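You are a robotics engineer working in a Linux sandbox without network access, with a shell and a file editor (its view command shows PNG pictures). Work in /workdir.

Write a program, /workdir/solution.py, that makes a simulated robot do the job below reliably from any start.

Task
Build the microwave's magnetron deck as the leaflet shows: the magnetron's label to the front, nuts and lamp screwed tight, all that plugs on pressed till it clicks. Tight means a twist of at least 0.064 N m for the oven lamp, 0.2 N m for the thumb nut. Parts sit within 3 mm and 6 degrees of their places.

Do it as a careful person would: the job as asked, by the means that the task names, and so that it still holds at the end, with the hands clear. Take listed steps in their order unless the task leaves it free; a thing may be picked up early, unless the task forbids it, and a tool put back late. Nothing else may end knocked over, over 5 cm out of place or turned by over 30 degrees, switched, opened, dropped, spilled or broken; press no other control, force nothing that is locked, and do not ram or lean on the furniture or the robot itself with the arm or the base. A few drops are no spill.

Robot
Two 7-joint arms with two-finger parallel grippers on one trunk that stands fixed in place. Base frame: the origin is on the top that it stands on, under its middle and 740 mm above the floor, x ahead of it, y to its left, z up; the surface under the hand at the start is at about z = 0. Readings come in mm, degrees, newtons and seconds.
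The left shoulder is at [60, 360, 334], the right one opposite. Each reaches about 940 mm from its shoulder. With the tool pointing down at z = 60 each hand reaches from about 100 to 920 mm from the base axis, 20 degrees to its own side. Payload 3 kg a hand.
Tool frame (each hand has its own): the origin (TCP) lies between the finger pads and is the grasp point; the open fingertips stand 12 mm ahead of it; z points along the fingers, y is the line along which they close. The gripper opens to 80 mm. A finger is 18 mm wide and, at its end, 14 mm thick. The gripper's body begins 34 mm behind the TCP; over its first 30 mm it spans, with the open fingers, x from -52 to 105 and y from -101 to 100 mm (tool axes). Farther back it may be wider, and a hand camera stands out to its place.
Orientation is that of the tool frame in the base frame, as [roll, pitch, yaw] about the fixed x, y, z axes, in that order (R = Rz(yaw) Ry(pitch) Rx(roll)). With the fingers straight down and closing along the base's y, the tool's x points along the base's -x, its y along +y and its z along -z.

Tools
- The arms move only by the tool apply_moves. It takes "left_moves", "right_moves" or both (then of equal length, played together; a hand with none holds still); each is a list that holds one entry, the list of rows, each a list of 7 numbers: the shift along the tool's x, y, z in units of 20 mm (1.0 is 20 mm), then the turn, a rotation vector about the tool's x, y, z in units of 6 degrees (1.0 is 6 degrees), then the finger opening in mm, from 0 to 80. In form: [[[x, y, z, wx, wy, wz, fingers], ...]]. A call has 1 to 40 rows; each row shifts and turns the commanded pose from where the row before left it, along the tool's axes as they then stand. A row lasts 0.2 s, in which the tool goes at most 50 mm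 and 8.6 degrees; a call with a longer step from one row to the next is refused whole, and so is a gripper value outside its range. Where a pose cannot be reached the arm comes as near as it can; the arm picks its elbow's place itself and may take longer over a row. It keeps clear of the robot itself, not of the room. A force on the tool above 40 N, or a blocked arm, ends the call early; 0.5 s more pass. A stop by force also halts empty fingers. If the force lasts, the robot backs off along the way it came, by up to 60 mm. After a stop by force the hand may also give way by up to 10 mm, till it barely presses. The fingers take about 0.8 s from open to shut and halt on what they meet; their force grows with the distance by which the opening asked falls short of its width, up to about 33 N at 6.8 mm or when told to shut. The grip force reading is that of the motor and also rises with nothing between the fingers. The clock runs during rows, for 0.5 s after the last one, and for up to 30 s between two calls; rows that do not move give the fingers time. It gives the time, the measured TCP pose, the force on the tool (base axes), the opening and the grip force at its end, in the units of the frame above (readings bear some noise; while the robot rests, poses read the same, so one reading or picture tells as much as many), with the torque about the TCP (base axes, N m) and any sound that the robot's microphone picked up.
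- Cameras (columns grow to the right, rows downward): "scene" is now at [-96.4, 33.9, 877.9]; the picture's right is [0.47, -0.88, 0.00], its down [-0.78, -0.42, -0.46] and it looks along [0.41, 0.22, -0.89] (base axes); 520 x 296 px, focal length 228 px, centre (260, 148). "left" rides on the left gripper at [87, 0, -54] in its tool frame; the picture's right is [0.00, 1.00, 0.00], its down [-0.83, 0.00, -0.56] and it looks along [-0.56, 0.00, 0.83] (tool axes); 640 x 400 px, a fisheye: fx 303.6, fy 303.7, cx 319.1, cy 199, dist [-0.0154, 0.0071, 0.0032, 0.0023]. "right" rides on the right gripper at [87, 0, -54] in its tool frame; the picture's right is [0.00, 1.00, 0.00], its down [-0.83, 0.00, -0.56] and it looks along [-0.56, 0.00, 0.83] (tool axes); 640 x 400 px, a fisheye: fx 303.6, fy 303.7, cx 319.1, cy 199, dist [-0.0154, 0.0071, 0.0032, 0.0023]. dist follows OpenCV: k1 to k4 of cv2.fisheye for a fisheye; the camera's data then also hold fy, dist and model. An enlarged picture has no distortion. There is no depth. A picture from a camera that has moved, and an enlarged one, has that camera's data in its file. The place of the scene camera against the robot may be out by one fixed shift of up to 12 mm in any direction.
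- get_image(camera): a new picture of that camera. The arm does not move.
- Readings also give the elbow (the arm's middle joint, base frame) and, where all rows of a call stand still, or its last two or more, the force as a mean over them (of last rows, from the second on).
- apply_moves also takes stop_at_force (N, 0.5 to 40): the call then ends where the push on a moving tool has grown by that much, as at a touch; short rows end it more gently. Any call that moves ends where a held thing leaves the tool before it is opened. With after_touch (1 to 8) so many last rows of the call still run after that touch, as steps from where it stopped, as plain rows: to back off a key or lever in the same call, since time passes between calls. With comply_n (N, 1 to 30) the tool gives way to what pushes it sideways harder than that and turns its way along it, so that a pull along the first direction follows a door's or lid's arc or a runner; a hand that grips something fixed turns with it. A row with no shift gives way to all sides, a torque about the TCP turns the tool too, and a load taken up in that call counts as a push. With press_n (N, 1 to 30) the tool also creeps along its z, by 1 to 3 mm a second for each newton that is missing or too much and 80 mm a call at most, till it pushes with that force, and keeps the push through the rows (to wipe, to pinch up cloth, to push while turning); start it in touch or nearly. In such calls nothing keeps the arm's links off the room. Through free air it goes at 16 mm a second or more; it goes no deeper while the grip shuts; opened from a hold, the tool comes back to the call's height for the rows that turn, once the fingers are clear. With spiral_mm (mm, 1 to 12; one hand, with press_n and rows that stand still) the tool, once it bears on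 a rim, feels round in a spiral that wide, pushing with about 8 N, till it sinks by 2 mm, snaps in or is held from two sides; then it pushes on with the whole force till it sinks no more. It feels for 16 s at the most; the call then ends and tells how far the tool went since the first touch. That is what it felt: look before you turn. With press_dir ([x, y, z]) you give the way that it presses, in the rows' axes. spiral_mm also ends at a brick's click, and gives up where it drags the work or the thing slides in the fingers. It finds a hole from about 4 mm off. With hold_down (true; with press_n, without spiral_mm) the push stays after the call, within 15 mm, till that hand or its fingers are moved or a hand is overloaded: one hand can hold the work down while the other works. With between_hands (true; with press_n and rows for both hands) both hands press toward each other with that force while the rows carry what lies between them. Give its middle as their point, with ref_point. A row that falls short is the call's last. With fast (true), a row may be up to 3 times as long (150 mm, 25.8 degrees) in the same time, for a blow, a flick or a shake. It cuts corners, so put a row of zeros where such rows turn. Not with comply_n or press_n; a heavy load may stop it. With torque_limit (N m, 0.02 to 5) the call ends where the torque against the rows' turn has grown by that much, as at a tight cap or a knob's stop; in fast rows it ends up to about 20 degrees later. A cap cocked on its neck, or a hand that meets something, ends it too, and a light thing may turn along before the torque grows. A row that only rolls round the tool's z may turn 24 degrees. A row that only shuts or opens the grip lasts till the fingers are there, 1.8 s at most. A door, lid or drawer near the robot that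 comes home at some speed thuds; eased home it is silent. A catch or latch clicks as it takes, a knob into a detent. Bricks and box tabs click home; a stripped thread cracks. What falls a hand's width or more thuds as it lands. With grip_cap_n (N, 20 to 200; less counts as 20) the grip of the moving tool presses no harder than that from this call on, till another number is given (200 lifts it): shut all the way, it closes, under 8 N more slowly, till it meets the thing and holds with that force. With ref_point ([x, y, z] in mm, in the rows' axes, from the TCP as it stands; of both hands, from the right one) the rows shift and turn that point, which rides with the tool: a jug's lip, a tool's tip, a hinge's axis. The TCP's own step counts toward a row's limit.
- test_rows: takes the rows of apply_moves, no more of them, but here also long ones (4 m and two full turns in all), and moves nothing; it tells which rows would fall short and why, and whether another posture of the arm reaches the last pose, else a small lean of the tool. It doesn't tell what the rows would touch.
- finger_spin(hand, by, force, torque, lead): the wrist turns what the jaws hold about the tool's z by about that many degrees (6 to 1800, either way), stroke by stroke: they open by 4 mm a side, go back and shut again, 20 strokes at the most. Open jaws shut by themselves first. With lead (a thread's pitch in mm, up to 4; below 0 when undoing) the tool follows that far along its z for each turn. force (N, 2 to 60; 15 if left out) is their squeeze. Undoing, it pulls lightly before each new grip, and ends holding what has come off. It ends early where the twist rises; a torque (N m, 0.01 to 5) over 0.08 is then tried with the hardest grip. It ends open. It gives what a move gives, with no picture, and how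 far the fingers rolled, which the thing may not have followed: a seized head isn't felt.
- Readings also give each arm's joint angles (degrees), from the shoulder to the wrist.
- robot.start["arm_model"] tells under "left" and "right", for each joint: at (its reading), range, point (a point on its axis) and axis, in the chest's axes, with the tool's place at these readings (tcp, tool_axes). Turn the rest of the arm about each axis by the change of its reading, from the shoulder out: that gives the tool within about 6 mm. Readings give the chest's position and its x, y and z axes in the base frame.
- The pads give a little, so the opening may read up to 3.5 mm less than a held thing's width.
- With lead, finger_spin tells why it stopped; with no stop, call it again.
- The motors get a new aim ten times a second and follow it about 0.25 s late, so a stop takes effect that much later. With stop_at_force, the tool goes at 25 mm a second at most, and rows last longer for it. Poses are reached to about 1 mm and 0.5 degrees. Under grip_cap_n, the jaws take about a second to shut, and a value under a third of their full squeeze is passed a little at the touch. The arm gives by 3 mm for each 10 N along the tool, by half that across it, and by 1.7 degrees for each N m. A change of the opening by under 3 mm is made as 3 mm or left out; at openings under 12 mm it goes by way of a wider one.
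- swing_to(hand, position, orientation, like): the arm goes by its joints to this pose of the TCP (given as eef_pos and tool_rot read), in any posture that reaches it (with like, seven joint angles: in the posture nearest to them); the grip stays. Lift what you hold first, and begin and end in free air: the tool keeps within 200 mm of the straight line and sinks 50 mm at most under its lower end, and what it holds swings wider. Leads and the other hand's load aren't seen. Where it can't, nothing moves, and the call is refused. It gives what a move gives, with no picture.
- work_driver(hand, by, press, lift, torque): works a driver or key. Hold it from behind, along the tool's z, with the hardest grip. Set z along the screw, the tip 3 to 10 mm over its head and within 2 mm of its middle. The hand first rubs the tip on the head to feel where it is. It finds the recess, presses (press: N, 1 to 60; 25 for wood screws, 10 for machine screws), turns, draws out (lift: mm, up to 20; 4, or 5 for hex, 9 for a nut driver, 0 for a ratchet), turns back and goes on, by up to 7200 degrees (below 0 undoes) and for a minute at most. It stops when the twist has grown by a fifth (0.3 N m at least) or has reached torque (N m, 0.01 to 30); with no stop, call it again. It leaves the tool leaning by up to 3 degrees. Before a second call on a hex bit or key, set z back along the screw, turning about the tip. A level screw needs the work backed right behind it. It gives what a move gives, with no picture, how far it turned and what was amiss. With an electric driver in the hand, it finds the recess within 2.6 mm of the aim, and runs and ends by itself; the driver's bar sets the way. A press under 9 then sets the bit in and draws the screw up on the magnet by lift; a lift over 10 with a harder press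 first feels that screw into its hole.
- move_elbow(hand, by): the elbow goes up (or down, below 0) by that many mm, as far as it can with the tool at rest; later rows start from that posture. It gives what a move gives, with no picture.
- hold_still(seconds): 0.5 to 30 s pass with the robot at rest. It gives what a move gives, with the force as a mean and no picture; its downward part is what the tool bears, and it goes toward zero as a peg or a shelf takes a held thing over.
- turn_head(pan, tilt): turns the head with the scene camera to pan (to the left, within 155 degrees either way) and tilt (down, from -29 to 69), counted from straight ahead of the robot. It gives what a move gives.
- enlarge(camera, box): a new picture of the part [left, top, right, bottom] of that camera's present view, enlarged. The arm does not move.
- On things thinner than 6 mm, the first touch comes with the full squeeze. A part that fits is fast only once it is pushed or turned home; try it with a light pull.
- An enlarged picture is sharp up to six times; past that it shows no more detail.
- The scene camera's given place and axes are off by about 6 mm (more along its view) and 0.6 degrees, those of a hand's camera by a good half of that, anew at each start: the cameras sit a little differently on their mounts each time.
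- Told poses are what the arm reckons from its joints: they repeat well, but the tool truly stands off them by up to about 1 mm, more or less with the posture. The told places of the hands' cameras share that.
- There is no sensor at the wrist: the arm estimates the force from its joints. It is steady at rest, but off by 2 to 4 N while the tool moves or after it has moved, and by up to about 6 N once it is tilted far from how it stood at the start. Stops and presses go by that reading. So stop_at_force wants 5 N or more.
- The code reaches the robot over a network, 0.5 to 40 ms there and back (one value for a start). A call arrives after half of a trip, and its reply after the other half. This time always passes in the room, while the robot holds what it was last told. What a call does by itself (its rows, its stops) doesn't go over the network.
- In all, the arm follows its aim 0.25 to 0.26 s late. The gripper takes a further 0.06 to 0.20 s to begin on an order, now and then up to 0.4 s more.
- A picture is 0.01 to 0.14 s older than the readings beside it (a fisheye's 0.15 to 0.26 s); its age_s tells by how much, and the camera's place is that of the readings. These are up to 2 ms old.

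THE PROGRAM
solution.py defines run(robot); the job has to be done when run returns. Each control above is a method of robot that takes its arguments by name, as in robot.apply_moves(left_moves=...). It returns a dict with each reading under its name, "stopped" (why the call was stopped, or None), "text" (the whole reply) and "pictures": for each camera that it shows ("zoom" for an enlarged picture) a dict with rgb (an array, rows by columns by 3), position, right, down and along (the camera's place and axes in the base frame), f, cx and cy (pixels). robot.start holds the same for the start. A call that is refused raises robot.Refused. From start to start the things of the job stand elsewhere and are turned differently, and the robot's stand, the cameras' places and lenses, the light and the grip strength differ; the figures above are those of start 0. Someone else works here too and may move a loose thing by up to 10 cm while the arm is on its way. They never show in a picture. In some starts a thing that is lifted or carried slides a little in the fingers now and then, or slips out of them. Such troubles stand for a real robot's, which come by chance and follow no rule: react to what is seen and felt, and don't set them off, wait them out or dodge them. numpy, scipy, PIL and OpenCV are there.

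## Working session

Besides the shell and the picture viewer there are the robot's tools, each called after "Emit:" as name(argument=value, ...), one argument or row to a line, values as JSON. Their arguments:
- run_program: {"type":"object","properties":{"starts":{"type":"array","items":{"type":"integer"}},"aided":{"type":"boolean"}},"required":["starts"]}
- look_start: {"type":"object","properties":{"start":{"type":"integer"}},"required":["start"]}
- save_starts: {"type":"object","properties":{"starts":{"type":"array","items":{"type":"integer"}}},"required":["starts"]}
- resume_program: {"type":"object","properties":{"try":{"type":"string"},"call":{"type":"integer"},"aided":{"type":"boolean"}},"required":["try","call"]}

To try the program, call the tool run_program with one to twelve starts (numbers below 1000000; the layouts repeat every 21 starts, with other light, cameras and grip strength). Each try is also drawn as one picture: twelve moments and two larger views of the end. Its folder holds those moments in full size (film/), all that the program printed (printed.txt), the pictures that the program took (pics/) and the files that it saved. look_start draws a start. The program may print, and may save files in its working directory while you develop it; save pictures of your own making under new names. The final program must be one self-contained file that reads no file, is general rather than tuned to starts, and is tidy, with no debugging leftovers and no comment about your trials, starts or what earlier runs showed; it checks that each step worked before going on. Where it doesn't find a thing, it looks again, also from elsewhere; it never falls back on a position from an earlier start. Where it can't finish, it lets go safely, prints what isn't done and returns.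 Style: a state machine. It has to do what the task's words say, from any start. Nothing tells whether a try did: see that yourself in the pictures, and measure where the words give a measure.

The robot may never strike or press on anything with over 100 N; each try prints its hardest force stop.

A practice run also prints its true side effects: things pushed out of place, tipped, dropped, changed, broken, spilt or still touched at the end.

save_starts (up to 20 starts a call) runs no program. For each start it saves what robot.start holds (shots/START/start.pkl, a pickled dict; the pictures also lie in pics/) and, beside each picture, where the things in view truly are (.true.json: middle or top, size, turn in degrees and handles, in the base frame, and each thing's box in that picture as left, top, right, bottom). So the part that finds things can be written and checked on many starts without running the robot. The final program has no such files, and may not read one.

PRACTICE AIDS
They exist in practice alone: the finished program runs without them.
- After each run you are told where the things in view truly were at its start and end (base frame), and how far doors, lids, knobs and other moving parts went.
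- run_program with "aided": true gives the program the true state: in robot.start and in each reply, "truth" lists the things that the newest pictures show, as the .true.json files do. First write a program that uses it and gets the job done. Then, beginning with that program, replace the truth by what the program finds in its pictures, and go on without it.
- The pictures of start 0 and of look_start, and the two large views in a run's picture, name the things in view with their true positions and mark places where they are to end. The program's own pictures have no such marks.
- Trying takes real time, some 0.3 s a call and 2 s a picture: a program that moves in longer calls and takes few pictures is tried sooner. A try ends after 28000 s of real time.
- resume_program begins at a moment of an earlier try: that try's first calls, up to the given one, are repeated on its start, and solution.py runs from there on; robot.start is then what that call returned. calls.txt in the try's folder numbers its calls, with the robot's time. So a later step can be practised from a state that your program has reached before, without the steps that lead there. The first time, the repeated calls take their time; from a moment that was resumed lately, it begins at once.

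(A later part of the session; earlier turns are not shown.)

Emit:
run_program(
  starts=[31,35,39,44,45,51,53,59,49,57],
  aided=true,
)

```text
start 31: the program ran to its end; ended at 2864 s after 1550 calls; force stops 5, the hardest at 40 N; side effects: none; picture: runs/029_start31/film.png
truly, at the start (base frame, mm): magnetron deck middle [266.0, 164.0, 30.0], turned -99.0 degrees; mesh gasket middle [478.0, 270.0, 19.0], turned -90.0 degrees; magnetron middle [308.0, 455.0, 65.0], turned -90.0 degrees; fan motor middle [308.0, -130.0, 27.0], turned -90.0 degrees; air duct middle [596.0, 545.0, 50.0], turned -162.0 degrees; capacitor middle [384.0, -94.0, 16.0], turned 88.0 degrees; rubber grommet middle [419.0, -330.0, 6.0], turned -126.0 degrees; rubber grommet middle [515.0, -260.0, 6.0], turned -62.0 degrees; thumb nut middle [309.0, -210.0, 16.0], turned -98.0 degrees; thumb nut middle [301.0, -266.0, 16.0], turned -98.0 degrees; thumb nut middle [368.0, -219.0, 16.0], turned -98.0 degrees; thumb nut middle [372.0, -287.0, 16.0], turned -133.0 degrees; thermal cutout middle [558.0, 432.0, 10.0], turned 21.0 degrees; filter box lid middle [503.0, 560.0, 12.0], turned -14.0 degrees; cartridge fuse middle [479.0, -35.0, 21.0], turned -90.0 degrees; power relay middle [486.0, -209.0, 22.0], turned -67.0 degrees
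truly, at the end (base frame, mm): magnetron deck middle [310.0, 152.0, 30.0], turned -96.0 degrees; mesh gasket middle [320.0, 262.0, 38.0], turned -59.0 degrees; magnetron middle [321.0, 261.0, 73.0], turned -96.0 degrees; fan motor middle [304.0, 88.0, 50.0], turned -95.0 degrees; air duct middle [312.0, 170.0, 62.0], turned 84.0 degrees; capacitor middle [353.0, -17.0, 57.0], turned -96.0 degrees; rubber grommet middle [236.0, 93.0, 18.0], turned 30.0 degrees; thermal cutout middle [318.0, 232.0, 108.0], turned -101.0 degrees; filter box lid middle [323.0, 277.0, 129.0], turned 84.0 degrees; blower wheel middle [304.0, 88.0, 77.0], turned 166.0 degrees; cartridge fuse middle [228.0, -4.0, 25.0], turned -96.0 degrees; power relay middle [289.0, -12.0, 36.0], turned 84.0 degrees; terminal boot middle [353.0, -17.0, 102.0], turned -95.0 degrees; oven lamp middle [278.0, 346.0, 43.0], turned -41.0 degrees

start 35: the program ran to its end; ended at 3985 s after 1819 calls; force stops 0; side effects: none; picture: runs/029_start35/film.png
truly, at the start (base frame, mm): magnetron deck middle [269.0, 99.0, 30.0], turned -88.0 degrees; mesh gasket middle [428.0, 220.0, 19.0], turned -90.0 degrees; magnetron middle [264.0, 408.0, 65.0], turned -93.0 degrees; fan motor middle [273.0, -163.0, 27.0], turned -91.0 degrees; air duct middle [400.0, 530.0, 50.0], turned 174.0 degrees; capacitor middle [502.0, -201.0, 45.0], turned -128.0 degrees; thumb nut middle [253.0, -290.0, 16.0], turned -63.0 degrees; thumb nut middle [279.0, -340.0, 16.0], turned -63.0 degrees; thumb nut middle [307.0, -263.0, 16.0], turned -63.0 degrees; thumb nut middle [326.0, -333.0, 16.0], turned -102.0 degrees; thermal cutout middle [413.0, 330.0, 18.0], turned 160.0 degrees; filter box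 lid middle [518.0, 427.0, 12.0], turned -157.0 degrees; blower wheel middle [27.0, 222.0, 14.0], turned -110.0 degrees; cartridge fuse middle [429.0, -85.0, 21.0], turned -90.0 degrees; power relay middle [115.0, -6.0, 14.0], turned 36.0 degrees; terminal boot middle [406.0, -338.0, 10.0], turned 45.0 degrees
truly, at the end (base frame, mm): magnetron deck middle [285.0, 84.0, 30.0], turned -89.0 degrees; mesh gasket middle [283.0, 194.0, 38.0], turned -60.0 degrees; magnetron middle [283.0, 194.0, 73.0], turned -89.0 degrees; fan motor middle [287.0, 19.0, 50.0], turned -89.0 degrees; air duct middle [285.0, 102.0, 62.0], turned 90.0 degrees; capacitor middle [348.0, -80.0, 57.0], turned -89.0 degrees; thumb nut middle [218.0, 18.0, 34.0], turned -3.0 degrees; thumb nut middle [208.0, 193.0, 50.0], turned 105.0 degrees; thumb nut middle [354.0, 20.0, 34.0], turned -61.0 degrees; thermal cutout middle [283.0, 164.0, 108.0], turned -50.0 degrees; filter box lid middle [283.0, 210.0, 129.0], turned -90.0 degrees; blower wheel middle [287.0, 19.0, 77.0], turned 9.0 degrees; cartridge fuse middle [221.0, -83.0, 25.0], turned -89.0 degrees; power relay middle [281.0, -81.0, 36.0], turned 91.0 degrees; terminal boot middle [348.0, -80.0, 102.0], turned 91.0 degrees; oven lamp middle [232.0, 273.0, 43.0], turned -89.0 degrees

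start 39: the program ran to its end; ended at 3287 s after 1686 calls; force stops 0; side effects: none; picture: runs/029_start39/film.png
truly, at the start (base frame, mm): magnetron deck middle [284.0, 255.0, 30.0], turned -87.0 degrees; mesh gasket middle [449.0, 308.0, 19.0], turned -91.0 degrees; magnetron middle [208.0, 586.0, 65.0], turned -78.0 degrees; fan motor middle [310.0, -47.0, 27.0], turned -117.0 degrees; air duct middle [474.0, 628.0, 50.0], turned 28.0 degrees; capacitor middle [595.0, -86.0, 45.0], turned 177.0 degrees; rubber grommet middle [507.0, -167.0, 6.0], turned 40.0 degrees; thumb nut middle [302.0, -166.0, 16.0], turned -82.0 degrees; thumb nut middle [310.0, -222.0, 16.0], turned -82.0 degrees; thumb nut middle [361.0, -158.0, 16.0], turned -82.0 degrees; thumb nut middle [369.0, -214.0, 16.0], turned -82.0 degrees; thermal cutout middle [488.0, 537.0, 18.0], turned -98.0 degrees; filter box lid middle [450.0, 383.0, 20.0], turned -91.0 degrees; blower wheel middle [156.0, 736.0, 14.0], turned -32.0 degrees; cartridge fuse middle [479.0, 65.0, 21.0], turned -90.0 degrees; power relay middle [423.0, -205.0, 14.0], turned -19.0 degrees
truly, at the end (base frame, mm): magnetron deck middle [313.0, 226.0, 30.0], turned -89.0 degrees; mesh gasket middle [310.0, 336.0, 38.0], turned -31.0 degrees; magnetron middle [310.0, 336.0, 73.0], turned -89.0 degrees; fan motor middle [315.0, 161.0, 50.0], turned -89.0 degrees; air duct middle [313.0, 244.0, 62.0], turned -89.0 degrees; capacitor middle [377.0, 63.0, 57.0], turned -88.0 degrees; rubber grommet middle [381.0, 162.0, 18.0], turned 87.0 degrees; thermal cutout middle [311.0, 306.0, 108.0], turned 75.0 degrees; filter box lid middle [310.0, 352.0, 129.0], turned -89.0 degrees; blower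 wheel middle [315.0, 161.0, 77.0], turned -31.0 degrees; cartridge fuse middle [251.0, 60.0, 25.0], turned -89.0 degrees; power relay middle [312.0, 60.0, 37.0], turned 92.0 degrees; terminal boot middle [377.0, 63.0, 102.0], turned 92.0 degrees; oven lamp middle [258.0, 415.0, 43.0], turned 79.0 degrees; wednesday label roll middle [18.0, -1022.0, 34.0], turned 90.0 degrees; friday label roll middle [18.0, -1078.0, 34.0], turned 90.0 degrees

start 44: the program ran to its end; ended at 2929 s after 1520 calls; force stops 0; side effects: none; picture: runs/029_start44/film.png
truly, at the start (base frame, mm): magnetron deck middle [261.0, 49.0, 30.0], turned -87.0 degrees; mesh gasket middle [474.0, 173.0, 19.0], turned -90.0 degrees; magnetron middle [281.0, 342.0, 65.0], turned -97.0 degrees; fan motor middle [181.0, -223.0, 27.0], turned 97.0 degrees; air duct middle [303.0, 458.0, 50.0], turned -110.0 degrees; capacitor middle [431.0, -325.0, 45.0], turned -67.0 degrees; rubber grommet middle [483.0, -421.0, 6.0], turned -3.0 degrees; thumb nut middle [299.0, -311.0, 16.0], turned -88.0 degrees; thumb nut middle [301.0, -367.0, 16.0], turned -88.0 degrees; thumb nut middle [359.0, -309.0, 16.0], turned -88.0 degrees; thumb nut middle [342.0, -384.0, 16.0], turned 169.0 degrees; thermal cutout middle [407.0, 88.0, 10.0], turned -55.0 degrees; filter box lid middle [474.0, 248.0, 20.0], turned -90.0 degrees; blower wheel middle [473.0, 508.0, 14.0], turned -106.0 degrees; cartridge fuse middle [456.0, -100.0, 21.0], turned -86.0 degrees; power relay middle [507.0, -313.0, 14.0], turned -155.0 degrees
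truly, at the end (base frame, mm): magnetron deck middle [291.0, 28.0, 30.0], turned -88.0 degrees; mesh gasket middle [287.0, 139.0, 38.0], turned -45.0 degrees; magnetron middle [286.0, 139.0, 73.0], turned -89.0 degrees; fan motor middle [293.0, -36.0, 50.0], turned -88.0 degrees; air duct middle [290.0, 46.0, 62.0], turned 92.0 degrees; capacitor middle [357.0, -135.0, 57.0], turned -88.0 degrees; rubber grommet middle [360.0, -35.0, 18.0], turned 85.0 degrees; thermal cutout middle [287.0, 109.0, 108.0], turned -69.0 degrees; filter box lid middle [286.0, 155.0, 129.0], turned 92.0 degrees; blower wheel middle [293.0, -36.0, 77.0], turned 179.0 degrees; cartridge fuse middle [231.0, -141.0, 25.0], turned -88.0 degrees; power relay middle [292.0, -137.0, 36.0], turned 92.0 degrees; terminal boot middle [357.0, -135.0, 102.0], turned 92.0 degrees; oven lamp middle [234.0, 217.0, 43.0], turned 71.0 degrees

start 45: the program ran to its end; ended at 3055 s after 1597 calls; force stops 1, the hardest at 40 N; side effects: none; picture: runs/029_start45/film.png
truly, at the start (base frame, mm): magnetron deck middle [306.0, 274.0, 30.0], turned -91.0 degrees; mesh gasket middle [480.0, 365.0, 19.0], turned -89.0 degrees; magnetron middle [321.0, 594.0, 65.0], turned -100.0 degrees; fan motor middle [119.0, 80.0, 27.0], turned 6.0 degrees; air duct middle [327.0, 767.0, 50.0], turned 160.0 degrees; capacitor middle [495.0, -55.0, 53.0], turned -121.0 degrees; rubber grommet middle [269.0, -253.0, 6.0], turned -25.0 degrees; rubber grommet middle [573.0, -140.0, 6.0], turned 40.0 degrees; thumb nut middle [296.0, -109.0, 16.0], turned -91.0 degrees; thumb nut middle [295.0, -165.0, 16.0], turned -91.0 degrees; thumb nut middle [356.0, -110.0, 16.0], turned -91.0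 degrees; thumb nut middle [355.0, -166.0, 16.0], turned -91.0 degrees; thermal cutout middle [447.0, 200.0, 10.0], turned 82.0 degrees; filter box lid middle [467.0, 616.0, 17.0], turned 2.0 degrees; blower wheel middle [83.0, 553.0, 14.0], turned -27.0 degrees; cartridge fuse middle [479.0, 65.0, 21.0], turned -90.0 degrees
truly, at the end (base frame, mm): magnetron deck middle [335.0, 244.0, 30.0], turned -93.0 degrees; mesh gasket middle [340.0, 354.0, 38.0], turned -90.0 degrees; magnetron middle [341.0, 353.0, 73.0], turned -93.0 degrees; fan motor middle [332.0, 179.0, 50.0], turned -93.0 degrees; air duct middle [336.0, 262.0, 62.0], turned 87.0 degrees; capacitor middle [387.0, 76.0, 57.0], turned -93.0 degrees; rubber grommet middle [263.0, 183.0, 18.0], turned -45.0 degrees; thumb nut middle [265.0, 357.0, 50.0], turned 53.0 degrees; thumb nut middle [264.0, 182.0, 34.0], turned -156.0 degrees; thumb nut middle [415.0, 350.0, 50.0], turned -36.0 degrees; thumb nut middle [400.0, 176.0, 34.0], turned -121.0 degrees; thermal cutout middle [339.0, 323.0, 108.0], turned -97.0 degrees; filter box lid middle [342.0, 369.0, 129.0], turned 88.0 degrees; blower wheel middle [332.0, 179.0, 77.0], turned -150.0 degrees; cartridge fuse middle [261.0, 84.0, 25.0], turned 87.0 degrees; power relay middle [322.0, 79.0, 36.0], turned 87.0 degrees

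start 51: the program ran to its end; ended at 3128 s after 1574 calls; force stops 0; side effects: none; picture: runs/029_start51/film.png
truly, at the start (base frame, mm): magnetron deck middle [307.0, 279.0, 30.0], turned -92.0 degrees; mesh gasket middle [478.0, 370.0, 19.0], turned -90.0 degrees; magnetron middle [308.0, 555.0, 65.0], turned -90.0 degrees; fan motor middle [154.0, -174.0, 27.0], turned 169.0 degrees; capacitor middle [285.0, -290.0, 45.0], turned -61.0 degrees; rubber grommet middle [430.0, -216.0, 6.0], turned 61.0 degrees; rubber grommet middle [415.0, -24.0, 6.0], turned 117.0 degrees; thumb nut middle [306.0, -109.0, 16.0], turned -87.0 degrees; thumb nut middle [309.0, -165.0, 16.0], turned -87.0 degrees; thumb nut middle [379.0, -118.0, 16.0], turned 81.0 degrees; thumb nut middle [369.0, -162.0, 16.0], turned -87.0 degrees; thermal cutout middle [508.0, 680.0, 10.0], turned -75.0 degrees; filter box lid middle [478.0, 445.0, 20.0], turned -90.0 degrees; blower wheel middle [405.0, 662.0, 14.0], turned -97.0 degrees; cartridge fuse middle [479.0, 65.0, 21.0], turned -90.0 degrees; power relay middle [90.0, 230.0, 14.0], turned -11.0 degrees
truly, at the end (base frame, mm): magnetron deck middle [337.0, 250.0, 30.0], turned -93.0 degrees; mesh gasket middle [342.0, 360.0, 38.0], turned -45.0 degrees; magnetron middle [344.0, 359.0, 73.0], turned -93.0 degrees; fan motor middle [333.0, 184.0, 50.0], turned -93.0 degrees; air duct middle [337.0, 267.0, 62.0], turned 87.0 degrees; capacitor middle [285.0, -290.0, 45.0], turned -61.0 degrees; rubber grommet middle [266.0, 188.0, 18.0], turned 167.0 degrees; thermal cutout middle [342.0, 329.0, 108.0], turned -76.0 degrees; filter box lid middle [345.0, 375.0, 129.0], turned -93.0 degrees;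 blower wheel middle [333.0, 184.0, 77.0], turned 144.0 degrees; cartridge fuse middle [479.0, 65.0, 21.0], turned -90.0 degrees; power relay middle [85.0, 241.0, 14.0], turned 17.0 degrees; terminal boot middle [100.0, 150.0, 10.0], turned -138.0 degrees; oven lamp middle [478.0, 570.0, 35.0], turned -90.0 degrees; wednesday label roll middle [18.0, -1022.0, 34.0], turned 90.0 degrees; friday label roll middle [18.0, -1078.0, 34.0], turned 90.0 degrees

start 53: the program ran to its end; ended at 2794 s after 1529 calls; force stops 0; side effects: none; picture: runs/029_start53/film.png
truly, at the start (base frame, mm): magnetron deck middle [269.0, 69.0, 30.0], turned -95.0 degrees; mesh gasket middle [478.0, 170.0, 19.0], turned -90.0 degrees; magnetron middle [319.0, 363.0, 65.0], turned -84.0 degrees; fan motor middle [308.0, -224.0, 27.0], turned -103.0 degrees; air duct middle [411.0, 541.0, 50.0], turned 95.0 degrees; capacitor middle [458.0, -410.0, 16.0], turned 169.0 degrees; thumb nut middle [325.0, -330.0, 16.0], turned -101.0 degrees; thumb nut middle [313.0, -399.0, 16.0], turned -157.0 degrees; thumb nut middle [384.0, -342.0, 16.0], turned -101.0 degrees; thumb nut middle [373.0, -396.0, 16.0], turned -101.0 degrees; thermal cutout middle [646.0, 333.0, 10.0], turned -48.0 degrees; filter box lid middle [478.0, 245.0, 20.0], turned -90.0 degrees; cartridge fuse middle [472.0, -154.0, 21.0], turned -91.0 degrees; power relay middle [558.0, -283.0, 14.0], turned -85.0 degrees; terminal boot middle [483.0, 11.0, 10.0], turned 119.0 degrees; oven lamp middle [478.0, 370.0, 35.0], turned -90.0 degrees
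truly, at the end (base frame, mm): magnetron deck middle [303.0, 44.0, 30.0], turned -95.0 degrees; mesh gasket middle [312.0, 154.0, 38.0], turned -60.0 degrees; magnetron middle [312.0, 153.0, 73.0], turned -95.0 degrees; fan motor middle [297.0, -21.0, 50.0], turned -95.0 degrees; air duct middle [305.0, 61.0, 62.0], turned 85.0 degrees; capacitor middle [348.0, -127.0, 57.0], turned -96.0 degrees; thumb nut middle [238.0, 160.0, 50.0], turned 9.0 degrees; thermal cutout middle [309.0, 123.0, 108.0], turned -85.0 degrees; filter box lid middle [313.0, 169.0, 129.0], turned 84.0 degrees; blower wheel middle [297.0, -21.0, 77.0], turned -171.0 degrees; cartridge fuse middle [222.0, -117.0, 25.0], turned -95.0 degrees; power relay middle [282.0, -120.0, 36.0], turned 85.0 degrees; terminal boot middle [348.0, -127.0, 102.0], turned 85.0 degrees; oven lamp middle [270.0, 237.0, 43.0], turned 104.0 degrees

start 59: the program ran to its end; ended at 2926 s after 1534 calls; force stops 0; side effects: none; picture: runs/029_start59/film.png
truly, at the start (base frame, mm): magnetron deck middle [313.0, 266.0, 30.0], turned -90.0 degrees; mesh gasket middle [478.0, 370.0, 19.0], turned -90.0 degrees; magnetron middle [330.0, 554.0, 65.0], turned -81.0 degrees; fan motor middle [271.0, -29.0, 27.0], turned -91.0 degrees; air duct middle [431.0, 753.0, 50.0], turned 173.0 degrees; capacitor middle [512.0, 1.0, 53.0], turned 25.0 degrees; rubber grommet middle [419.0, -168.0, 6.0], turned 126.0 degrees; thumb nut middle [286.0, -92.0, 16.0], turned 65.0 degrees; thumb nut middle [295.0, -183.0, 16.0], turned 30.0 degrees; thumb nut middle [341.0, -99.0, 16.0], turned -80.0 degrees; thumb nut middle [351.0, -155.0, 16.0], turned -80.0 degrees; thermal cutout middle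 [588.0, 494.0, 10.0], turned -21.0 degrees; filter box lid middle [472.0, 272.0, 12.0], turned -28.0 degrees; blower wheel middle [121.0, 555.0, 14.0], turned 136.0 degrees; cartridge fuse middle [479.0, 65.0, 21.0], turned -90.0 degrees; power relay middle [142.0, 164.0, 14.0], turned -15.0 degrees
truly, at the end (base frame, mm): magnetron deck middle [328.0, 229.0, 30.0], turned -93.0 degrees; mesh gasket middle [335.0, 339.0, 38.0], turned 150.0 degrees; magnetron middle [336.0, 339.0, 73.0], turned -94.0 degrees; fan motor middle [325.0, 164.0, 50.0], turned -93.0 degrees; air duct middle [330.0, 246.0, 62.0], turned 87.0 degrees; capacitor middle [378.0, 61.0, 57.0], turned -93.0 degrees; rubber grommet middle [393.0, 159.0, 18.0], turned 147.0 degrees; thermal cutout middle [334.0, 309.0, 108.0], turned -96.0 degrees; filter box lid middle [337.0, 355.0, 129.0], turned -94.0 degrees; blower wheel middle [325.0, 164.0, 77.0], turned 47.0 degrees; cartridge fuse middle [253.0, 70.0, 25.0], turned -93.0 degrees; power relay middle [313.0, 64.0, 37.0], turned 88.0 degrees; terminal boot middle [378.0, 61.0, 102.0], turned -93.0 degrees; oven lamp middle [290.0, 421.0, 43.0], turned 60.0 degrees; wednesday label roll middle [18.0, -1022.0, 34.0], turned 90.0 degrees; friday label roll middle [18.0, -1078.0, 34.0], turned 90.0 degrees

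start 49: the program ran to its end; ended at 2745 s after 1440 calls; force stops 1, the hardest at 40 N; side effects: none; picture: runs/029_start49/film.png
truly, at the start (base frame, mm): magnetron deck middle [253.0, 54.0, 30.0], turned -97.0 degrees; mesh gasket middle [447.0, 191.0, 19.0], turned -92.0 degrees; magnetron middle [288.0, 368.0, 65.0], turned -82.0 degrees; fan motor middle [308.0, -230.0, 27.0], turned -90.0 degrees; air duct middle [416.0, 573.0, 50.0], turned -124.0 degrees; capacitor middle [444.0, -268.0, 53.0], turned -157.0 degrees; thumb nut middle [254.0, -344.0, 16.0], turned -99.0 degrees; thumb nut middle [226.0, -407.0, 16.0], turned 100.0 degrees; thumb nut middle [313.0, -354.0, 16.0], turned -99.0 degrees; thumb nut middle [304.0, -409.0, 16.0], turned -99.0 degrees; thermal cutout middle [441.0, 289.0, 18.0], turned -176.0 degrees; filter box lid middle [520.0, 345.0, 16.0], turned -125.0 degrees; cartridge fuse middle [457.0, -117.0, 21.0], turned -83.0 degrees; power relay middle [422.0, 61.0, 14.0], turned 175.0 degrees; terminal boot middle [483.0, -364.0, 10.0], turned -163.0 degrees; oven lamp middle [453.0, 391.0, 35.0], turned -92.0 degrees
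truly, at the end (base frame, mm): magnetron deck middle [285.0, 24.0, 30.0], turned -97.0 degrees; mesh gasket middle [299.0, 133.0, 38.0], turned -112.0 degrees; magnetron middle [299.0, 134.0, 73.0], turned -97.0 degrees; fan motor middle [277.0, -41.0, 50.0], turned -97.0 degrees; air duct middle [288.0, 42.0, 62.0], turned 83.0 degrees; capacitor middle [324.0, -147.0, 57.0], turned -96.0 degrees; thumb nut middle [209.0, -31.0, 34.0], turned -101.0 degrees; thermal cutout middle [295.0, 104.0, 108.0], turned -79.0 degrees; filter box lid middle [301.0, 149.0, 129.0], turned -97.0 degrees; blower wheel middle [277.0, -41.0, 77.0], turned -136.0 degrees; cartridge fuse middle [198.0, -133.0, 25.0], turned -97.0 degrees; power relay middle [259.0, -139.0, 37.0], turned 82.0 degrees; terminal boot middle [324.0, -147.0, 102.0], turned -96.0 degrees; oven lamp middle [259.0, 219.0, 43.0], turned 103.0 degrees

start 57: the program ran to its end; ended at 2932 s after 1482 calls; force stops 0; side effects: none; picture: runs/029_start57/film.png
truly, at the start (base frame, mm): magnetron deck middle [298.0, 147.0, 30.0], turned -91.0 degrees; mesh gasket middle [476.0, 255.0, 19.0], turned -87.0 degrees; magnetron middle [270.0, 455.0, 65.0], turned -92.0 degrees; fan motor middle [255.0, -153.0, 27.0], turned -92.0 degrees; air duct middle [307.0, 608.0, 50.0], turned -46.0 degrees; capacitor middle [630.0, -210.0, 45.0], turned 29.0 degrees; rubber grommet middle [544.0, -213.0, 6.0], turned 168.0 degrees; rubber grommet middle [93.0, 90.0, 6.0], turned 136.0 degrees; thumb nut middle [294.0, -235.0, 16.0], turned -91.0 degrees; thumb nut middle [300.0, -308.0, 16.0], turned -124.0 degrees; thumb nut middle [354.0, -236.0, 16.0], turned -91.0 degrees; thumb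 nut middle [353.0, -292.0, 16.0], turned -91.0 degrees; thermal cutout middle [580.0, 459.0, 10.0], turned -155.0 degrees; filter box lid middle [463.0, 151.0, 12.0], turned -148.0 degrees; blower wheel middle [109.0, 555.0, 14.0], turned 167.0 degrees; cartridge fuse middle [466.0, -49.0, 21.0], turned -89.0 degrees
truly, at the end (base frame, mm): magnetron deck middle [317.0, 112.0, 30.0], turned -93.0 degrees; mesh gasket middle [324.0, 222.0, 38.0], turned -27.0 degrees; magnetron middle [325.0, 222.0, 73.0], turned -94.0 degrees; fan motor middle [314.0, 47.0, 50.0], turned -93.0 degrees; air duct middle [319.0, 130.0, 62.0], turned -93.0 degrees; capacitor middle [368.0, -56.0, 57.0], turned -94.0 degrees; rubber grommet middle [381.0, 43.0, 18.0], turned -175.0 degrees; rubber grommet middle [246.0, 52.0, 18.0], turned -5.0 degrees; thumb nut middle [399.0, 218.0, 50.0], turned -36.0 degrees; thumb nut middle [246.0, 52.0, 34.0], turned -81.0 degrees; thermal cutout middle [323.0, 192.0, 108.0], turned -118.0 degrees; filter box lid middle [326.0, 238.0, 129.0], turned 86.0 degrees; blower wheel middle [314.0, 47.0, 77.0], turned 32.0 degrees; cartridge fuse middle [242.0, -49.0, 26.0], turned -93.0 degrees; power relay middle [304.0, -52.0, 36.0], turned 86.0 degrees; terminal boot middle [368.0, -56.0, 102.0], turned 86.0 degrees
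```

```bash
cd /workdir/runs; for d in 029_*; do echo "== $d $(grep -E 'Not done|is built' $d/log.txt)"; awk '/^[a-z_]+ [0-9-]+ /{s=$2" "$1} /SETBACK/{print s, substr($0,9,70)}' $d/log.txt | uniq -c | head -14; grep '^  stud ' $d/log.txt | cut -c1-200; done
```

```text
== 029_start31 The magnetron deck is built.
      1 5 pick the part slipped out of the fingers
      1 13 check the relay does not sit right
      1 14 pick the hand met something
  stud right 0 5.8 [32.9 -6.5 -0.5] [-15.   4. -11.] [43.4 -8.5  0.2] [-12.   2. -13.] [43.4 -8.5  0.3] [ -4.   5. -14.]
== 029_start35 The magnetron deck is built.
      1 0 carry the part slipped out of the fingers
      2 12 pick there is no free way for the arm
      1 12 pick left hand would fall short: row 2, 3, 4, 5 (row 2: the arm would meet 
      1 12 pick there is no free way for the arm
      1 12 pick the arm did not get there: None
      1 12 pick there is no free way for the arm
      1 12 pick the arm did not get there: None
      3 12 pick there is no free way for the arm
      1 12 pick left hand would fall short: row 1, 2, 3 (row 1: the arm would meet the
      1 12 plan there is no way to bring the wheel to its seat
      1 12 pick left hand would fall short: row 2, 3, 4, 5, 6 (row 2: the arm would me
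  stud right 0 5.8 [ 7.7 -9.6  0.2] [-14.  11.  -7.] [ 15.8 -15.8   0.6] [-14.   7. -10.] [ 15.7 -15.8   0.6] [ -5.   2. -11.]
== 029_start39 The magnetron deck is built.
      1 0 pick the grommet is not where it was
      1 0 study the grommet is not where it was
      1 10 study the cutout is not where it was
      3 10 pick the hand met something
  stud right 0 5.9 [ 19.9 -24.8   2.6] [-14.  18.  -6.] [ 29.1 -30.6   3.2] [-17.  10.  -5.] [ 29.1 -30.6   3.2] [-11.  -1.  -1.]
== 029_start44 The magnetron deck is built.
      1 3 carry the part slipped out of the fingers
      1 3 study the magnetron is not where it was
  stud right 0 6.1 [ 21.7 -17.7   2.4] [-20.  11.  -2.] [ 30.3 -21.5   2.7] [-21.  10.  -5.] [ 30.3 -21.5   2.7] [-6. -1. -5.]
== 029_start45 The magnetron deck is built.
      1 13 carry the part slipped out of the fingers
      1 14 pick the hand met something
      1 16 pick the hand met something
  stud right 0 5.9 [ 20.3 -25.7   1.2] [-14.  15.  -2.] [ 29.5 -31.8   1.9] [-14.  10.  -3.] [ 29.5 -31.7   2. ] [-11.   0.  -1.]
== 029_start49 The magnetron deck is built.
      1 1 plan there is no way to bring the grommet to its seat
      1 2 carry the part slipped out of the fingers
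      1 7 pick the arm did not get there: None
  stud right 0 5.9 [ 25.6 -25.1  -0.2] [-18.   5.   4.] [ 32.5 -29.3   0.3] [-11.   7. -10.] [ 32.5 -29.3   0.3] [ -5.  -0. -10.]
== 029_start51 Not done: relay, fuse, capacitor, boot, lamp
      1 2 carry left hand would fall short: row 3 (row 3: joint 4 at its end (1 is at 
      1 2 carry left hand would fall short: row 3 (row 3: the arm would meet the robot
      1 2 carry left hand would fall short: row 2 (row 2: the arm would meet the robot
      1 13 pick left hand would fall short: row 2, 3 (row 2: the arm would meet the ro
      1 13 plan there is no way to bring the relay to its seat
      1 13 pick left hand would fall short: row 2, 3 (row 2: the arm would meet the ro
      1 13 plan there is no way to bring the relay to its seat
      1 13 pick left hand would fall short: row 2, 3 (row 2: the arm would meet the ro
      1 13 pick there is no free way for the arm
      1 13 plan there is no way to bring the relay to its seat
      1 13 pick left hand would fall short: row 2, 3 (row 2: the arm would meet the ro
      1 13 plan there is no way to bring the relay to its seat
      1 13 pick left hand would fall short: row 2, 3 (row 2: the arm would meet the ro
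      1 13 pick the fingers missed the relay
  stud right 0 5.7 [ 19.4 -23.3   3.7] [-15.  14.  -8.] [ 29.2 -29.6   4.1] [-13.  16. -10.] [ 29.9 -30.1   4.3] [-11.  -2.   3.]
== 029_start53 The magnetron deck is built.
      1 15 carry the part slipped out of the fingers
      1 16 retry the boot does not go in
      1 16 carry the part slipped out of the fingers
  stud right 0 5.9 [ 26.2 -19.3   2.5] [-16.  11.  -3.] [ 34.5 -24.8   3.1] [-14.  11.  -5.] [ 34.5 -24.8   3.1] [-5.  2. -3.]
== 029_start57 The magnetron deck is built.
      1 5 carry the part slipped out of the fingers
      1 10 pick the hand met something
      1 16 retry the boot does not go in
  stud right 0 5.9 [ 14.  -29.6   3.4] [-13.  16.  -5.] [ 20.  -36.8   3.9] [-14.  14.  -2.] [ 20.  -36.7   3.9] [-10.   0.   0.]
== 029_start59 The magnetron deck is built.
      2 2 carry left hand would fall short: row 2, 3 (row 2: the arm would meet the ro
      3 2 carry left hand would fall short: row 1, 2 (row 1: the arm would meet the ro
      1 2 plan there is no way to bring the gasket to its seat
      1 16 retry the boot does not go in
  stud right 0 6.0 [ 10.5 -32.6   0.9] [-7. 15. -3.] [ 16.4 -40.5   1.4] [-10.   9.  -4.] [ 16.4 -40.4   1.4] [-9. -4. -1.]
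```

```bash
cd /workdir/runs; awk '/^study 13/{p=1} p' 029_start51/log.txt | grep -v '^recover\|next to' | cut -c1-260 | head -90
```

```text
study 13 relay t=2628.70 real 4886 cpu 256
  [v152]  [v153]  study 0.75 [0.4 2.1] [ 89. 230.  14.] [ 0.   -1.   -0.01]
  TRUE [ 90. 230.  14.] yaw -11.0 tilt 90 mine [-1.  -0.3  0.1] yaw 169
plan 13 relay t=2641.70 real 4905 cpu 261
  plan 20.1 left lean 58 width 30 direct True open 44 44 way 3 2
pick 13 relay t=2641.70 real 4906 cpu 261
  REFUSED swing_to swing_to was refused: it found no way there; nothing moved [ -27.   59.   93.  169.  -60.   86. -148.] from [ -6.  17.  82. 157. -30.  83. -88.] [ 91. 184. 108.] [147. 187. 132.]
  [v154]  part 0.74 share 1.00 [0.7 0.6 0.9] [1.3 0.2]
  TRUE [ 90. 230.  14.] yaw -11.0 tilt 90 mine [-0.3  0.4  1. ] yaw 169
  at [ 90.6 183.7 108.4] [ 0.5  3.1 -1.1]
SETBACK left hand would fall short: row 2, 3 (row 2: the arm would meet the robot's body; short by 7.0 mm and 0.0 degrees; another posture of the arm reaches the last pose)
study 13 relay t=2654.40 real 4919 cpu 262
  [v155]  [v156]  study 0.70 [3.  0.6] [ 88. 229.  13.] [ 0. -1.  0.]
  TRUE [ 90. 230.  14.] yaw -11.0 tilt 90 mine [-2.3 -1.3 -0.2] yaw 169
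plan 13 relay t=2669.10 real 4939 cpu 267
  at [222.8 308.9 197.5] [ 0.  -2.9 -1.8]
SETBACK there is no way to bring the relay to its seat
study 13 relay t=2669.10 real 4942 cpu 270
  [v157]  [v158]  study 0.73 [2.4 0.5] [ 89. 231.  14.] [-0.01 -1.   -0.  ]
  TRUE [ 90. 230.  14.] yaw -11.0 tilt 90 mine [-1.4  0.9 -0.1] yaw 168
plan 13 relay t=2687.30 real 4964 cpu 274
  plan 33.2 left lean 58 width 30 direct True open 44 44 way 3 2
pick 13 relay t=2687.30 real 4964 cpu 275
  REFUSED swing_to swing_to was refused: it found no way there; nothing moved [ -26.   74.   90.  168.  -67.  100. -142.] from [-18.  46.  79. 156. -39.  97. -89.] [ 90. 186. 108.] [134. 222. 125.]
  [v159]  part 0.72 share 1.00 [ 1.1 -0.3  0.6] [1.3 0.3]
  TRUE [ 90. 230.  14.] yaw -11.0 tilt 90 mine [-0.4  0.6  0.5] yaw 169
  at [ 91.2 184.7 108.5] [ 0.6  3.  -2.1]
SETBACK left hand would fall short: row 2, 3 (row 2: the arm would meet the robot's body; short by 20.0 mm and 0.0 degrees; another posture of the arm reaches the last pose)
study 13 relay t=2701.80 real 4978 cpu 276
  [v160]  [v161]  study 0.74 [1.5 0.5] [ 91. 231.  13.] [-0. -1.  0.]
  TRUE [ 90. 230.  14.] yaw -11.0 tilt 90 mine [ 0.6  0.7 -0.1] yaw 168
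plan 13 relay t=2730.70 real 5009 cpu 282
  at [145.7 155.4 134.4] [0.9 0.1 0.8]
SETBACK there is no way to bring the relay to its seat
study 13 relay t=2730.70 real 5013 cpu 284
  [v162]  [v163]  study 0.72 [0.2 0.3] [ 91. 231.  14.] [-0. -1.  0.]
  TRUE [ 90. 230.  14.] yaw -11.0 tilt 90 mine [0.6 0.7 0.1] yaw 169
plan 13 relay t=2743.90 real 5029 cpu 289
  plan 40.2 left lean 58 width 30 direct True open 44 44 way 3 2
pick 13 relay t=2743.90 real 5030 cpu 290
  REFUSED swing_to swing_to was refused: it found no way there; nothing moved [ -27.   81.   88.  167.  -70.  106. -140.] from [-18.  49.  79. 156. -40. 100. -89.] [ 93. 186. 108.] [134. 227. 127.]
  [v164]  part 0.67 share 1.00 [-0.8 -0.6  0.7] [1.2 0.3]
  TRUE [ 90. 230.  14.] yaw -11.0 tilt 90 mine [-0.2  0.1  0.7] yaw 169
  at [ 92.7 185.3 107.8] [ 0.4  2.4 -1.2]
SETBACK left hand would fall short: row 2, 3 (row 2: the arm would meet the robot's body; short by 9.0 mm and 0.0 degrees; another posture of the arm reaches the last pose)
study 13 relay t=2776.40 real 5063 cpu 297
  [v165]  [v166]  study 0.49 [ 4.5 88.9] [ 89. 231.  11.] [-1.   -0.02  0.01]
  TRUE [ 90. 230.  14.] yaw -11.0 tilt 90 mine [-1.3  1.4  1.2] yaw -170
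plan 13 relay t=2806.40 real 5095 cpu 304
  plan 26.8 left lean -39 width 36.76881412282425 direct False open 51 51 way 2 2
pick 13 relay t=2806.40 real 5104 cpu 311
  TRUE [ 90. 230.  14.] yaw -11.0 tilt 90 mine [-1.3  1.4  1.2] yaw -170
  at [114.3 868.3 405.8] [0.4 0.5 0.3]
SETBACK there is no free way for the arm
study 13 relay t=2821.10 real 5133 cpu 329
  [v167]  [v168]  study 0.78 [ 2.8 88.5] [ 91. 230.  14.] [-0.01 -1.   -0.  ]
  TRUE [ 90. 230.  14.] yaw -11.0 tilt 90 mine [ 0.7  0.4 -0. ] yaw 168
plan 13 relay t=2854.90 real 5169 cpu 334
  at [145.2 188.9 149.5] [-0.3  1.5 -1.2]
SETBACK there is no way to bring the relay to its seat
study 13 relay t=2854.90 real 5171 cpu 336
  [v169]  [v170]  study 0.72 [0.9 0.7] [ 90. 230.  13.] [ 0. -1.  0.]
  TRUE [ 90. 230.  14.] yaw -11.0 tilt 90 mine [ 0.2  0.3 -0.2] yaw 169
plan 13 relay t=2869.60 real 5191 cpu 340
  plan 36.8 left lean 58 width 30 direct True open 44 44 way 3 2
pick 13 relay t=2869.60 real 5192 cpu 341
  REFUSED swing_to swing_to was refused: it found no way there; nothing moved [ -27.   72.   90.  168.  -66.   98. -143.] from [-18.  44.  80. 156. -39.  96. -90.] [ 93. 185. 108.] [136. 220. 125.]
  [v171]  part 0.71 share 1.00 [-0.3 -0.1  0.9] [1.  0.2]
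  TRUE [ 90. 230.  14.] yaw -11.0 tilt 90 mine [-0.1  0.3  0.7] yaw 169
  at [ 92.5 184.5 107.8] [ 1.7  3.7 -2.1]
SETBACK left hand would fall short: row 2, 3 (row 2: the arm would meet the robot's body; short by 7.0 mm and 0.0 degrees; another posture of the arm reaches the last pose)
study 13 relay t=2897.80 real 5225 cpu 345
  [v172]  [v173]  study 0.77 [1.8 0.6] [ 91. 230.  13.] [-0.01 -1.    0.  ]
  TRUE [ 90. 230.  14.] yaw -11.0 tilt 90 mine [ 0.5  0.3 -0. ] yaw 169
plan 13 relay t=2921.70 real 5255 cpu 351
  at [146.3 188.  149.8] [-0.6  0.   0.3]
SETBACK there is no way to bring the relay to its seat
study 13 relay t=2921.70 real 5257 cpu 353
  [v174]  [v175]  study 0.73 [0.3 0.6] [ 90. 231.  14.] [-0. -1.  0.]
  TRUE [ 90. 230.  14.] yaw -11.0 tilt 90 mine [ 0.5  0.6 -0.1] yaw 169
plan 13 relay t=2938.90 real 5285 cpu 358
  plan 44.3 left lean 58 width 30 direct True open 44 44 way 3 2
pick 13 relay t=2938.90 real 5286 cpu 358
  REFUSED swing_to swing_to was refused: it found no way there; nothing moved [ -27.   81.   88.  168.  -70.  106. -140.] from [-19.  49.  78. 156. -40. 100. -89.] [ 93. 185. 108.] [134. 228. 127.]
  [v176]  part 0.69 share 1.00 [-0.5 -0.5  1.2] [1.4 0.3]
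  TRUE [ 90. 230.  14.] yaw -11.0 tilt 90 mine [-0.   0.1  1.1] yaw 169
  at [ 93.  185.6 108.1] [-1.6  2.8 -0.2]
SETBACK left hand would fall short: row 2, 3 (row 2: the arm would meet the robot's body; short by 9.0 mm and 0.0 degrees; another posture of the arm reaches the last pose)
study 13 relay t=2969.20 real 5335 cpu 366
  [v177]  [v178]  study 0.59 [1.6 0.6] [ 90. 229.  15.] [ 0.   -1.   -0.01]
```

```bash
cd /workdir/dev; cat src/e_body.py
```

```text
# ---------------------------------------------------------------------------
# Moving and looking
# ---------------------------------------------------------------------------

DOWN = turn(Y, 180)
WIDE = 80.0
MARGIN = 18.0
BITE = 2.9
PARKED = np.array([0.0, -35, -70, 115, -30, 80, 19])
AIM = CAMERA @ turn(X, 8)


class Setback(Exception):
    """A step did not go as planned."""


class Refusal(Setback):
    """The robot declined a call."""


class DeadEnd(Setback):
    """The arm found no way to a posture."""


def cheapest(options, rate, least=0.0):
    """The result with the lowest cost. Options are (first cost, option); `rate` gives (further cost, result) or None."""
    best = None
    for cost, option in sorted(options, key=lambda entry: entry[0]):
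        if best and cost + least >= best[0]:
            break
        rated = rate(option)
        if rated and (best is None or cost + rated[0] < best[0]):
            best = (cost + rated[0], rated[1])
    return best


def rows_along(poses, opening, step=30.0, degrees=8.0):
    """Rows that take the tool straight from pose to pose, by at most `step` and `degrees` each."""
    rows = []
    for start, end in itertools.pairwise(poses):
        distance, turned = gap(start, end)
        count = max(1, int(np.ceil(max(distance / step, turned / degrees))))
        for a, b in itertools.pairwise(blend(start, end, k / count) for k in range(count + 1)):
            change = inv(a) @ b
            rows.append([*(change[:3, 3] / 20).tolist(), *(rotvec(change) / 6).tolist(), float(opening)])
    return rows


def still_rows(count, opening):
    return [[0.0] * 6 + [float(opening)]] * count


class Hand:
    """`load` is the thing it holds, `hold` that thing's pose in the tool's frame, `trail` its way back to free air."""

    def __init__(self, side, start):
        self.side = side
        self.arm = Arm(side, start['arm_model'][side]['range'])
        self.lens = {key: start['pictures'][side][key] for key in ('f', 'cx', 'cy')}
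        self.correction = np.eye(4)
        self.mat = None
        self.asked = WIDE
        self.load = self.hold = None
        self.trail = []
        self.passed = deque(maxlen=12)
        self.read(start)

    def read(self, reply):
        turned = Rotation.from_euler('xyz', reply[self.side + '_tool_rot'], degrees=True)
        self.pose = frame(reply[self.side + '_eef_pos'], turned.as_matrix())
        self.joints = np.array(reply[self.side + '_joint angles'], float)
        self.opening = float(reply[self.side + '_opening'])
        self.force = np.array(reply[self.side + '_force'], float)
        self.torque = np.array(reply[self.side + '_torque'], float)
        if self.load:
            self.load.pose = self.pose @ self.hold


class Body:
    """The robot, and the things that it knows of."""

    def __init__(self, robot):
        self.robot = robot
        self.hands = [Hand(side, robot.start) for side in ('left', 'right')]
        self.active = self.hands[0]
        self.things = []
        self.clicked = False
        self.random = np.random.default_rng(0)

    def call(self, control, **arguments):
        try:
            reply = getattr(self.robot, control)(**arguments)
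        except self.robot.Refused as refusal:
            raise Refusal(f'{control} was refused: {refusal}') from None
        if 'left_eef_pos' in reply:
            for hand in self.hands:
                hand.read(reply)
        self.clicked |= any(sound in str(reply.get('heard')) for sound in ('snap', 'click'))
        for hand in self.hands:
            if hand.load and (hand.opening < 3 or 'left the tool' in str(reply.get('stopped'))):
                self.let_fall(hand)
                raise Setback('the part slipped out of the fingers')
        return reply

    def let_fall(self, hand):
        """Puts the hand's load where it comes to rest if it falls straight down."""
        thing, hand.load = hand.load, None
        below = Spot([other for other in self.things if other is not thing], thing.middle * [1, 1, 0] + 60 * Z)
        points = move(thing.pose, thing.kind.shape.outline)
        fall = next(drop for drop in itertools.count(0, 2) if below.distance(points - Z * (drop + 2)).min() < -1)
        thing.pose = shift(z=-fall) @ thing.pose

    def known(self, kind):
        return [thing for thing in self.things if thing.kind is kind]

    def on_table(self, points, border=0.0):
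        """Which points lie over the table. The leaflet stands in its middle, at the back."""
        x, y, _ = np.moveaxis(move(inv(self.known(LEAFLET)[0].pose), points), -1, 0)
        return (np.abs(x) < 750 - border) & (y < np.where(np.abs(x) < 210, 10, 205) - border / 2) & (points[..., 0] > border - 110)

    def other(self, hand):
        return self.hands[hand is self.hands[0]]

    def room(self, hand, load=None, hold=None):
        """What the hand has to keep clear of once the other is parked."""
        if load is None:
            load, hold = hand.load, hand.hold
        other = self.other(hand)
        return Room([thing for thing in self.things if thing is not load], hand.arm, other.arm.balls(PARKED),
                    None if load is None else move(hold, load.kind.shape.outline))

    def travel(self, hand, goal):
        """Parks the other arm, and takes this one through free air to the posture."""
        other = self.other(hand)
        for each in self.hands:
            self.back_out(each)
        if np.abs(other.joints - PARKED).max() > 10:
            room = self.room(other)
            room.other = hand.arm.balls(hand.joints)
            self.swing(other, PARKED, room)
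        self.active = hand
        self.swing(hand, goal, self.room(hand))

    def swing(self, hand, goal, room):
        """Where the robot declines a swing close to itself, the tool is led along the same way."""
        way = room.route(hand.joints, goal, MARGIN, self.random, hand.passed)
        if way is None:
            hand.arm.shunned.append(goal)
            raise DeadEnd('there is no free way for the arm')
        for start, end in zip([hand.joints, *way], way):
            hand.passed.append(start)
            count = int(np.ceil((np.abs(end - start) / [50, 50, 50, 50, 70, 70, 130]).max()))
            for joints in np.linspace(start, end, count + 1)[1:]:
                pose = hand.arm.tool(joints)
                turned = Rotation.from_matrix(pose[:3, :3]).as_euler('xyz', degrees=True)
                try:
                    reply = self.call('swing_to', hand=hand.side, position=pose[:3, 3].tolist(),
                                      orientation=turned.tolist(), like=joints.tolist())
                except Refusal:
                    reply = self.glide(hand, *map(hand.arm.tool, np.linspace(hand.joints, joints, 9)[1:]), step=20)
                if reply['stopped'] or gap(hand.pose, pose)[0] > 12:
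                    hand.arm.shunned.append(goal)
                    raise Setback(f'the arm did not get there: {reply["stopped"]}')

    def play(self, hand, rows, **options):
        for first in range(0, len(rows), 40):
            reply = self.call('apply_moves', **{hand.side + '_moves': [rows[first:first + 40]]}, **options)
            if reply['stopped']:
                break
        return reply

    def glide(self, hand, *poses, step=30.0, degrees=7.0, **options):
        return self.play(hand, rows_along([hand.pose, *poses], hand.asked, step, degrees), **options)

    def ensure_reach(self, hand, *poses):
        """Asks the robot whether the tool can go straight from pose to pose."""
        rows = rows_along([hand.pose, *poses], hand.asked, 40, 20)[:40]
        text = self.call('test_rows', **{hand.side + '_moves': [rows]})['text']
        if 'fall short' in text:
            hand.arm.shunned.append(hand.joints)
            hand.arm.leeway -= 5
            raise Setback(text)

    def feel(self, hand, *poses):
        """Glides slowly in among the things, through what should be free air, and notes the way back."""
        self.ensure_reach(hand, *poses)
        for pose in poses:
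            hand.trail.append(hand.pose)
            self.glide(hand, pose, step=5, degrees=2, stop_at_force=10)
            if gap(hand.pose, pose)[0] > 3:
                hand.arm.shunned.append(hand.joints)
                raise Setback('the hand met something')

    def back_out(self, hand):
        """Goes back to free air by the way the hand came."""
        trail, hand.trail = hand.trail[::-1], []
        if trail and self.glide(hand, *trail, step=10, degrees=4)['stopped']:
            hand.trail = [trail[-1], frame(trail[-1][:3, 3] * Z - hand.pose[:3, 3] * Z) @ hand.pose]
            raise Setback('the hand was stopped on its way out')

    def open_to(self, hand, opening, **options):
        hand.asked = opening
        self.play(hand, still_rows(2, opening), **options)

    def press(self, hand, force, rows, **options):
        """Pushes straight down."""
        self.play(hand, still_rows(rows, hand.asked), press_n=force, press_dir=(-hand.pose[2, :3]).tolist(), **options)

    def roll(self, hand, tool, reach, laps):
        """Spins what stands between the barely open fingers clockwise: each pad in turn wipes along it."""
        side = unit(tool[:3, 1] * [1, 1, 0])
        lap = [frame(np.cross(side, Z) * reach * a + side * BITE * b) @ tool for a, b in ((-1, -1), (1, -1), (1, 1), (-1, 1))]
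        if self.glide(hand, *lap * laps, tool, step=6.5)['stopped']:
            raise Setback('the hand met something as it rolled the part')

    def twist(self, hand, arc, squeeze, **options):
        """Grips, turns along the arc and lets go. Returns whether the torque ended the stroke."""
        opening = hand.asked
        self.play(hand, rows_along([hand.pose, arc[0]], opening) + still_rows(2, 0), grip_cap_n=squeeze)
        stopped = self.play(hand, rows_along(arc, 0), **options)['stopped']
        self.open_to(hand, opening)
        if stopped and 'torque' not in stopped:
            raise Setback('the hand met something as it turned')
        return bool(stopped)

    def picture(self, hand, points, border=0.15, slop=0.6):
        """An enlarged picture of the points by the hand's camera."""
        self.call('hold_still', seconds=0.5)
        local = move(inv(hand.pose @ CAMERA @ hand.correction), points)
        off_axis = np.arctan2(np.linalg.norm(local[:, :2], axis=1), local[:, 2])[:, None]
        pixels = unit(local[:, :2]) * off_axis * hand.lens['f'] + [hand.lens['cx'], hand.lens['cy']]
        low, high = np.clip([pixels.min(0), pixels.max(0)], 0, [640, 400])
        half = int(np.clip((high - low).max() * (0.5 + border), 55, 165))
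        column, row = np.clip((low + high) / 2, half, [640 - half, 400 - half]).astype(int).tolist()
        reply = self.call('enlarge', camera=hand.side, box=[column - half, row - half, column + half, row + half])
        view = View(reply['pictures']['zoom'], hand)
        view.slop = slop
        view.cover = [Thing(fingers_at(round(hand.opening, 1)), hand.pose)]
        if hand.load:
            view.cover.append(Thing(hand.load.kind, hand.load.pose))
        other = self.other(hand)
        view.balls = np.vstack([hand.arm.balls(hand.joints)[:OUTER_ARM.start], other.arm.balls(other.joints)])
        return view

    def look(self, points, distance, rate_direction, hands=None, border=0.15):
        """Takes a camera to where it sees the points best, and returns its picture.

        rate_direction gives the cost of looking from a direction (from the points to the eye).
        """
        target = (points.min(0) + points.max(0)) / 2
        sights, rooms = {}, {hand: self.room(hand) for hand in hands or self.hands if not hand.load}
        options = []
        for index, direction in enumerate(DIRECTIONS):
            first = rate_direction(direction)
            for farther, roll in itertools.product((1.0, 1.4), range(0, 360, 30)):
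                pose = frame(target + direction * distance * farther) @ align(Z, -direction) @ turn(Z, roll) @ inv(AIM)
                for hand in rooms:
                    outward = unit((pose[:3, 3] - hand.arm.shoulder) * [1, 1, 0])
                    awkward = 2 * (1 + pose[2, 2]) + 0.4 * (1 + pose[:3, 0] @ outward) + 0.8 * (hand is not self.active)
                    behind = max(0, 90 - pose[0, 3]) / 30
                    options.append((first + awkward + behind + 3 * (farther - 1), (hand, pose, (index, farther))))

        def rate(option):
            hand, pose, key = option
            eye = move(pose, CAMERA[:3, 3])
            if key not in sights:
                sights[key] = in_sight(eye, points, [thing for thing in self.things if thing.kind is not UNKNOWN])
            postures = hand.arm.postures(pose, 5)
            costs = hand.arm.strain(postures) + np.abs(postures - hand.joints).mean(1) / 50
            for k in np.argsort(costs)[:5:2]:
                spare = rooms[hand].clearance(postures[k])[0] - MARGIN - 12
                if spare > 0:
                    balls = np.vstack([hand.arm.balls(postures[k])[:OUTER_ARM.start], rooms[hand].other])
                    seen = sights[key] & in_sight(eye, points, (), balls)
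                    return costs[k] + 10 * (1 - seen.mean()) + 2 * np.exp(-spare / 12), (hand, postures[k])
            return None

        for _ in range(4):
            best = cheapest(options, rate, 2.0)
            if best is None:
                break
            hand, joints = best[1]
            with contextlib.suppress(DeadEnd):
                self.travel(hand, joints)
                if hand.asked != WIDE:
                    self.open_to(hand, WIDE)
                return self.picture(hand, points, border)
            options = [entry for entry in options if gap(entry[1][1], hand.arm.tool(joints))[0] > 100]
        raise Setback('there is no place to look from')
```

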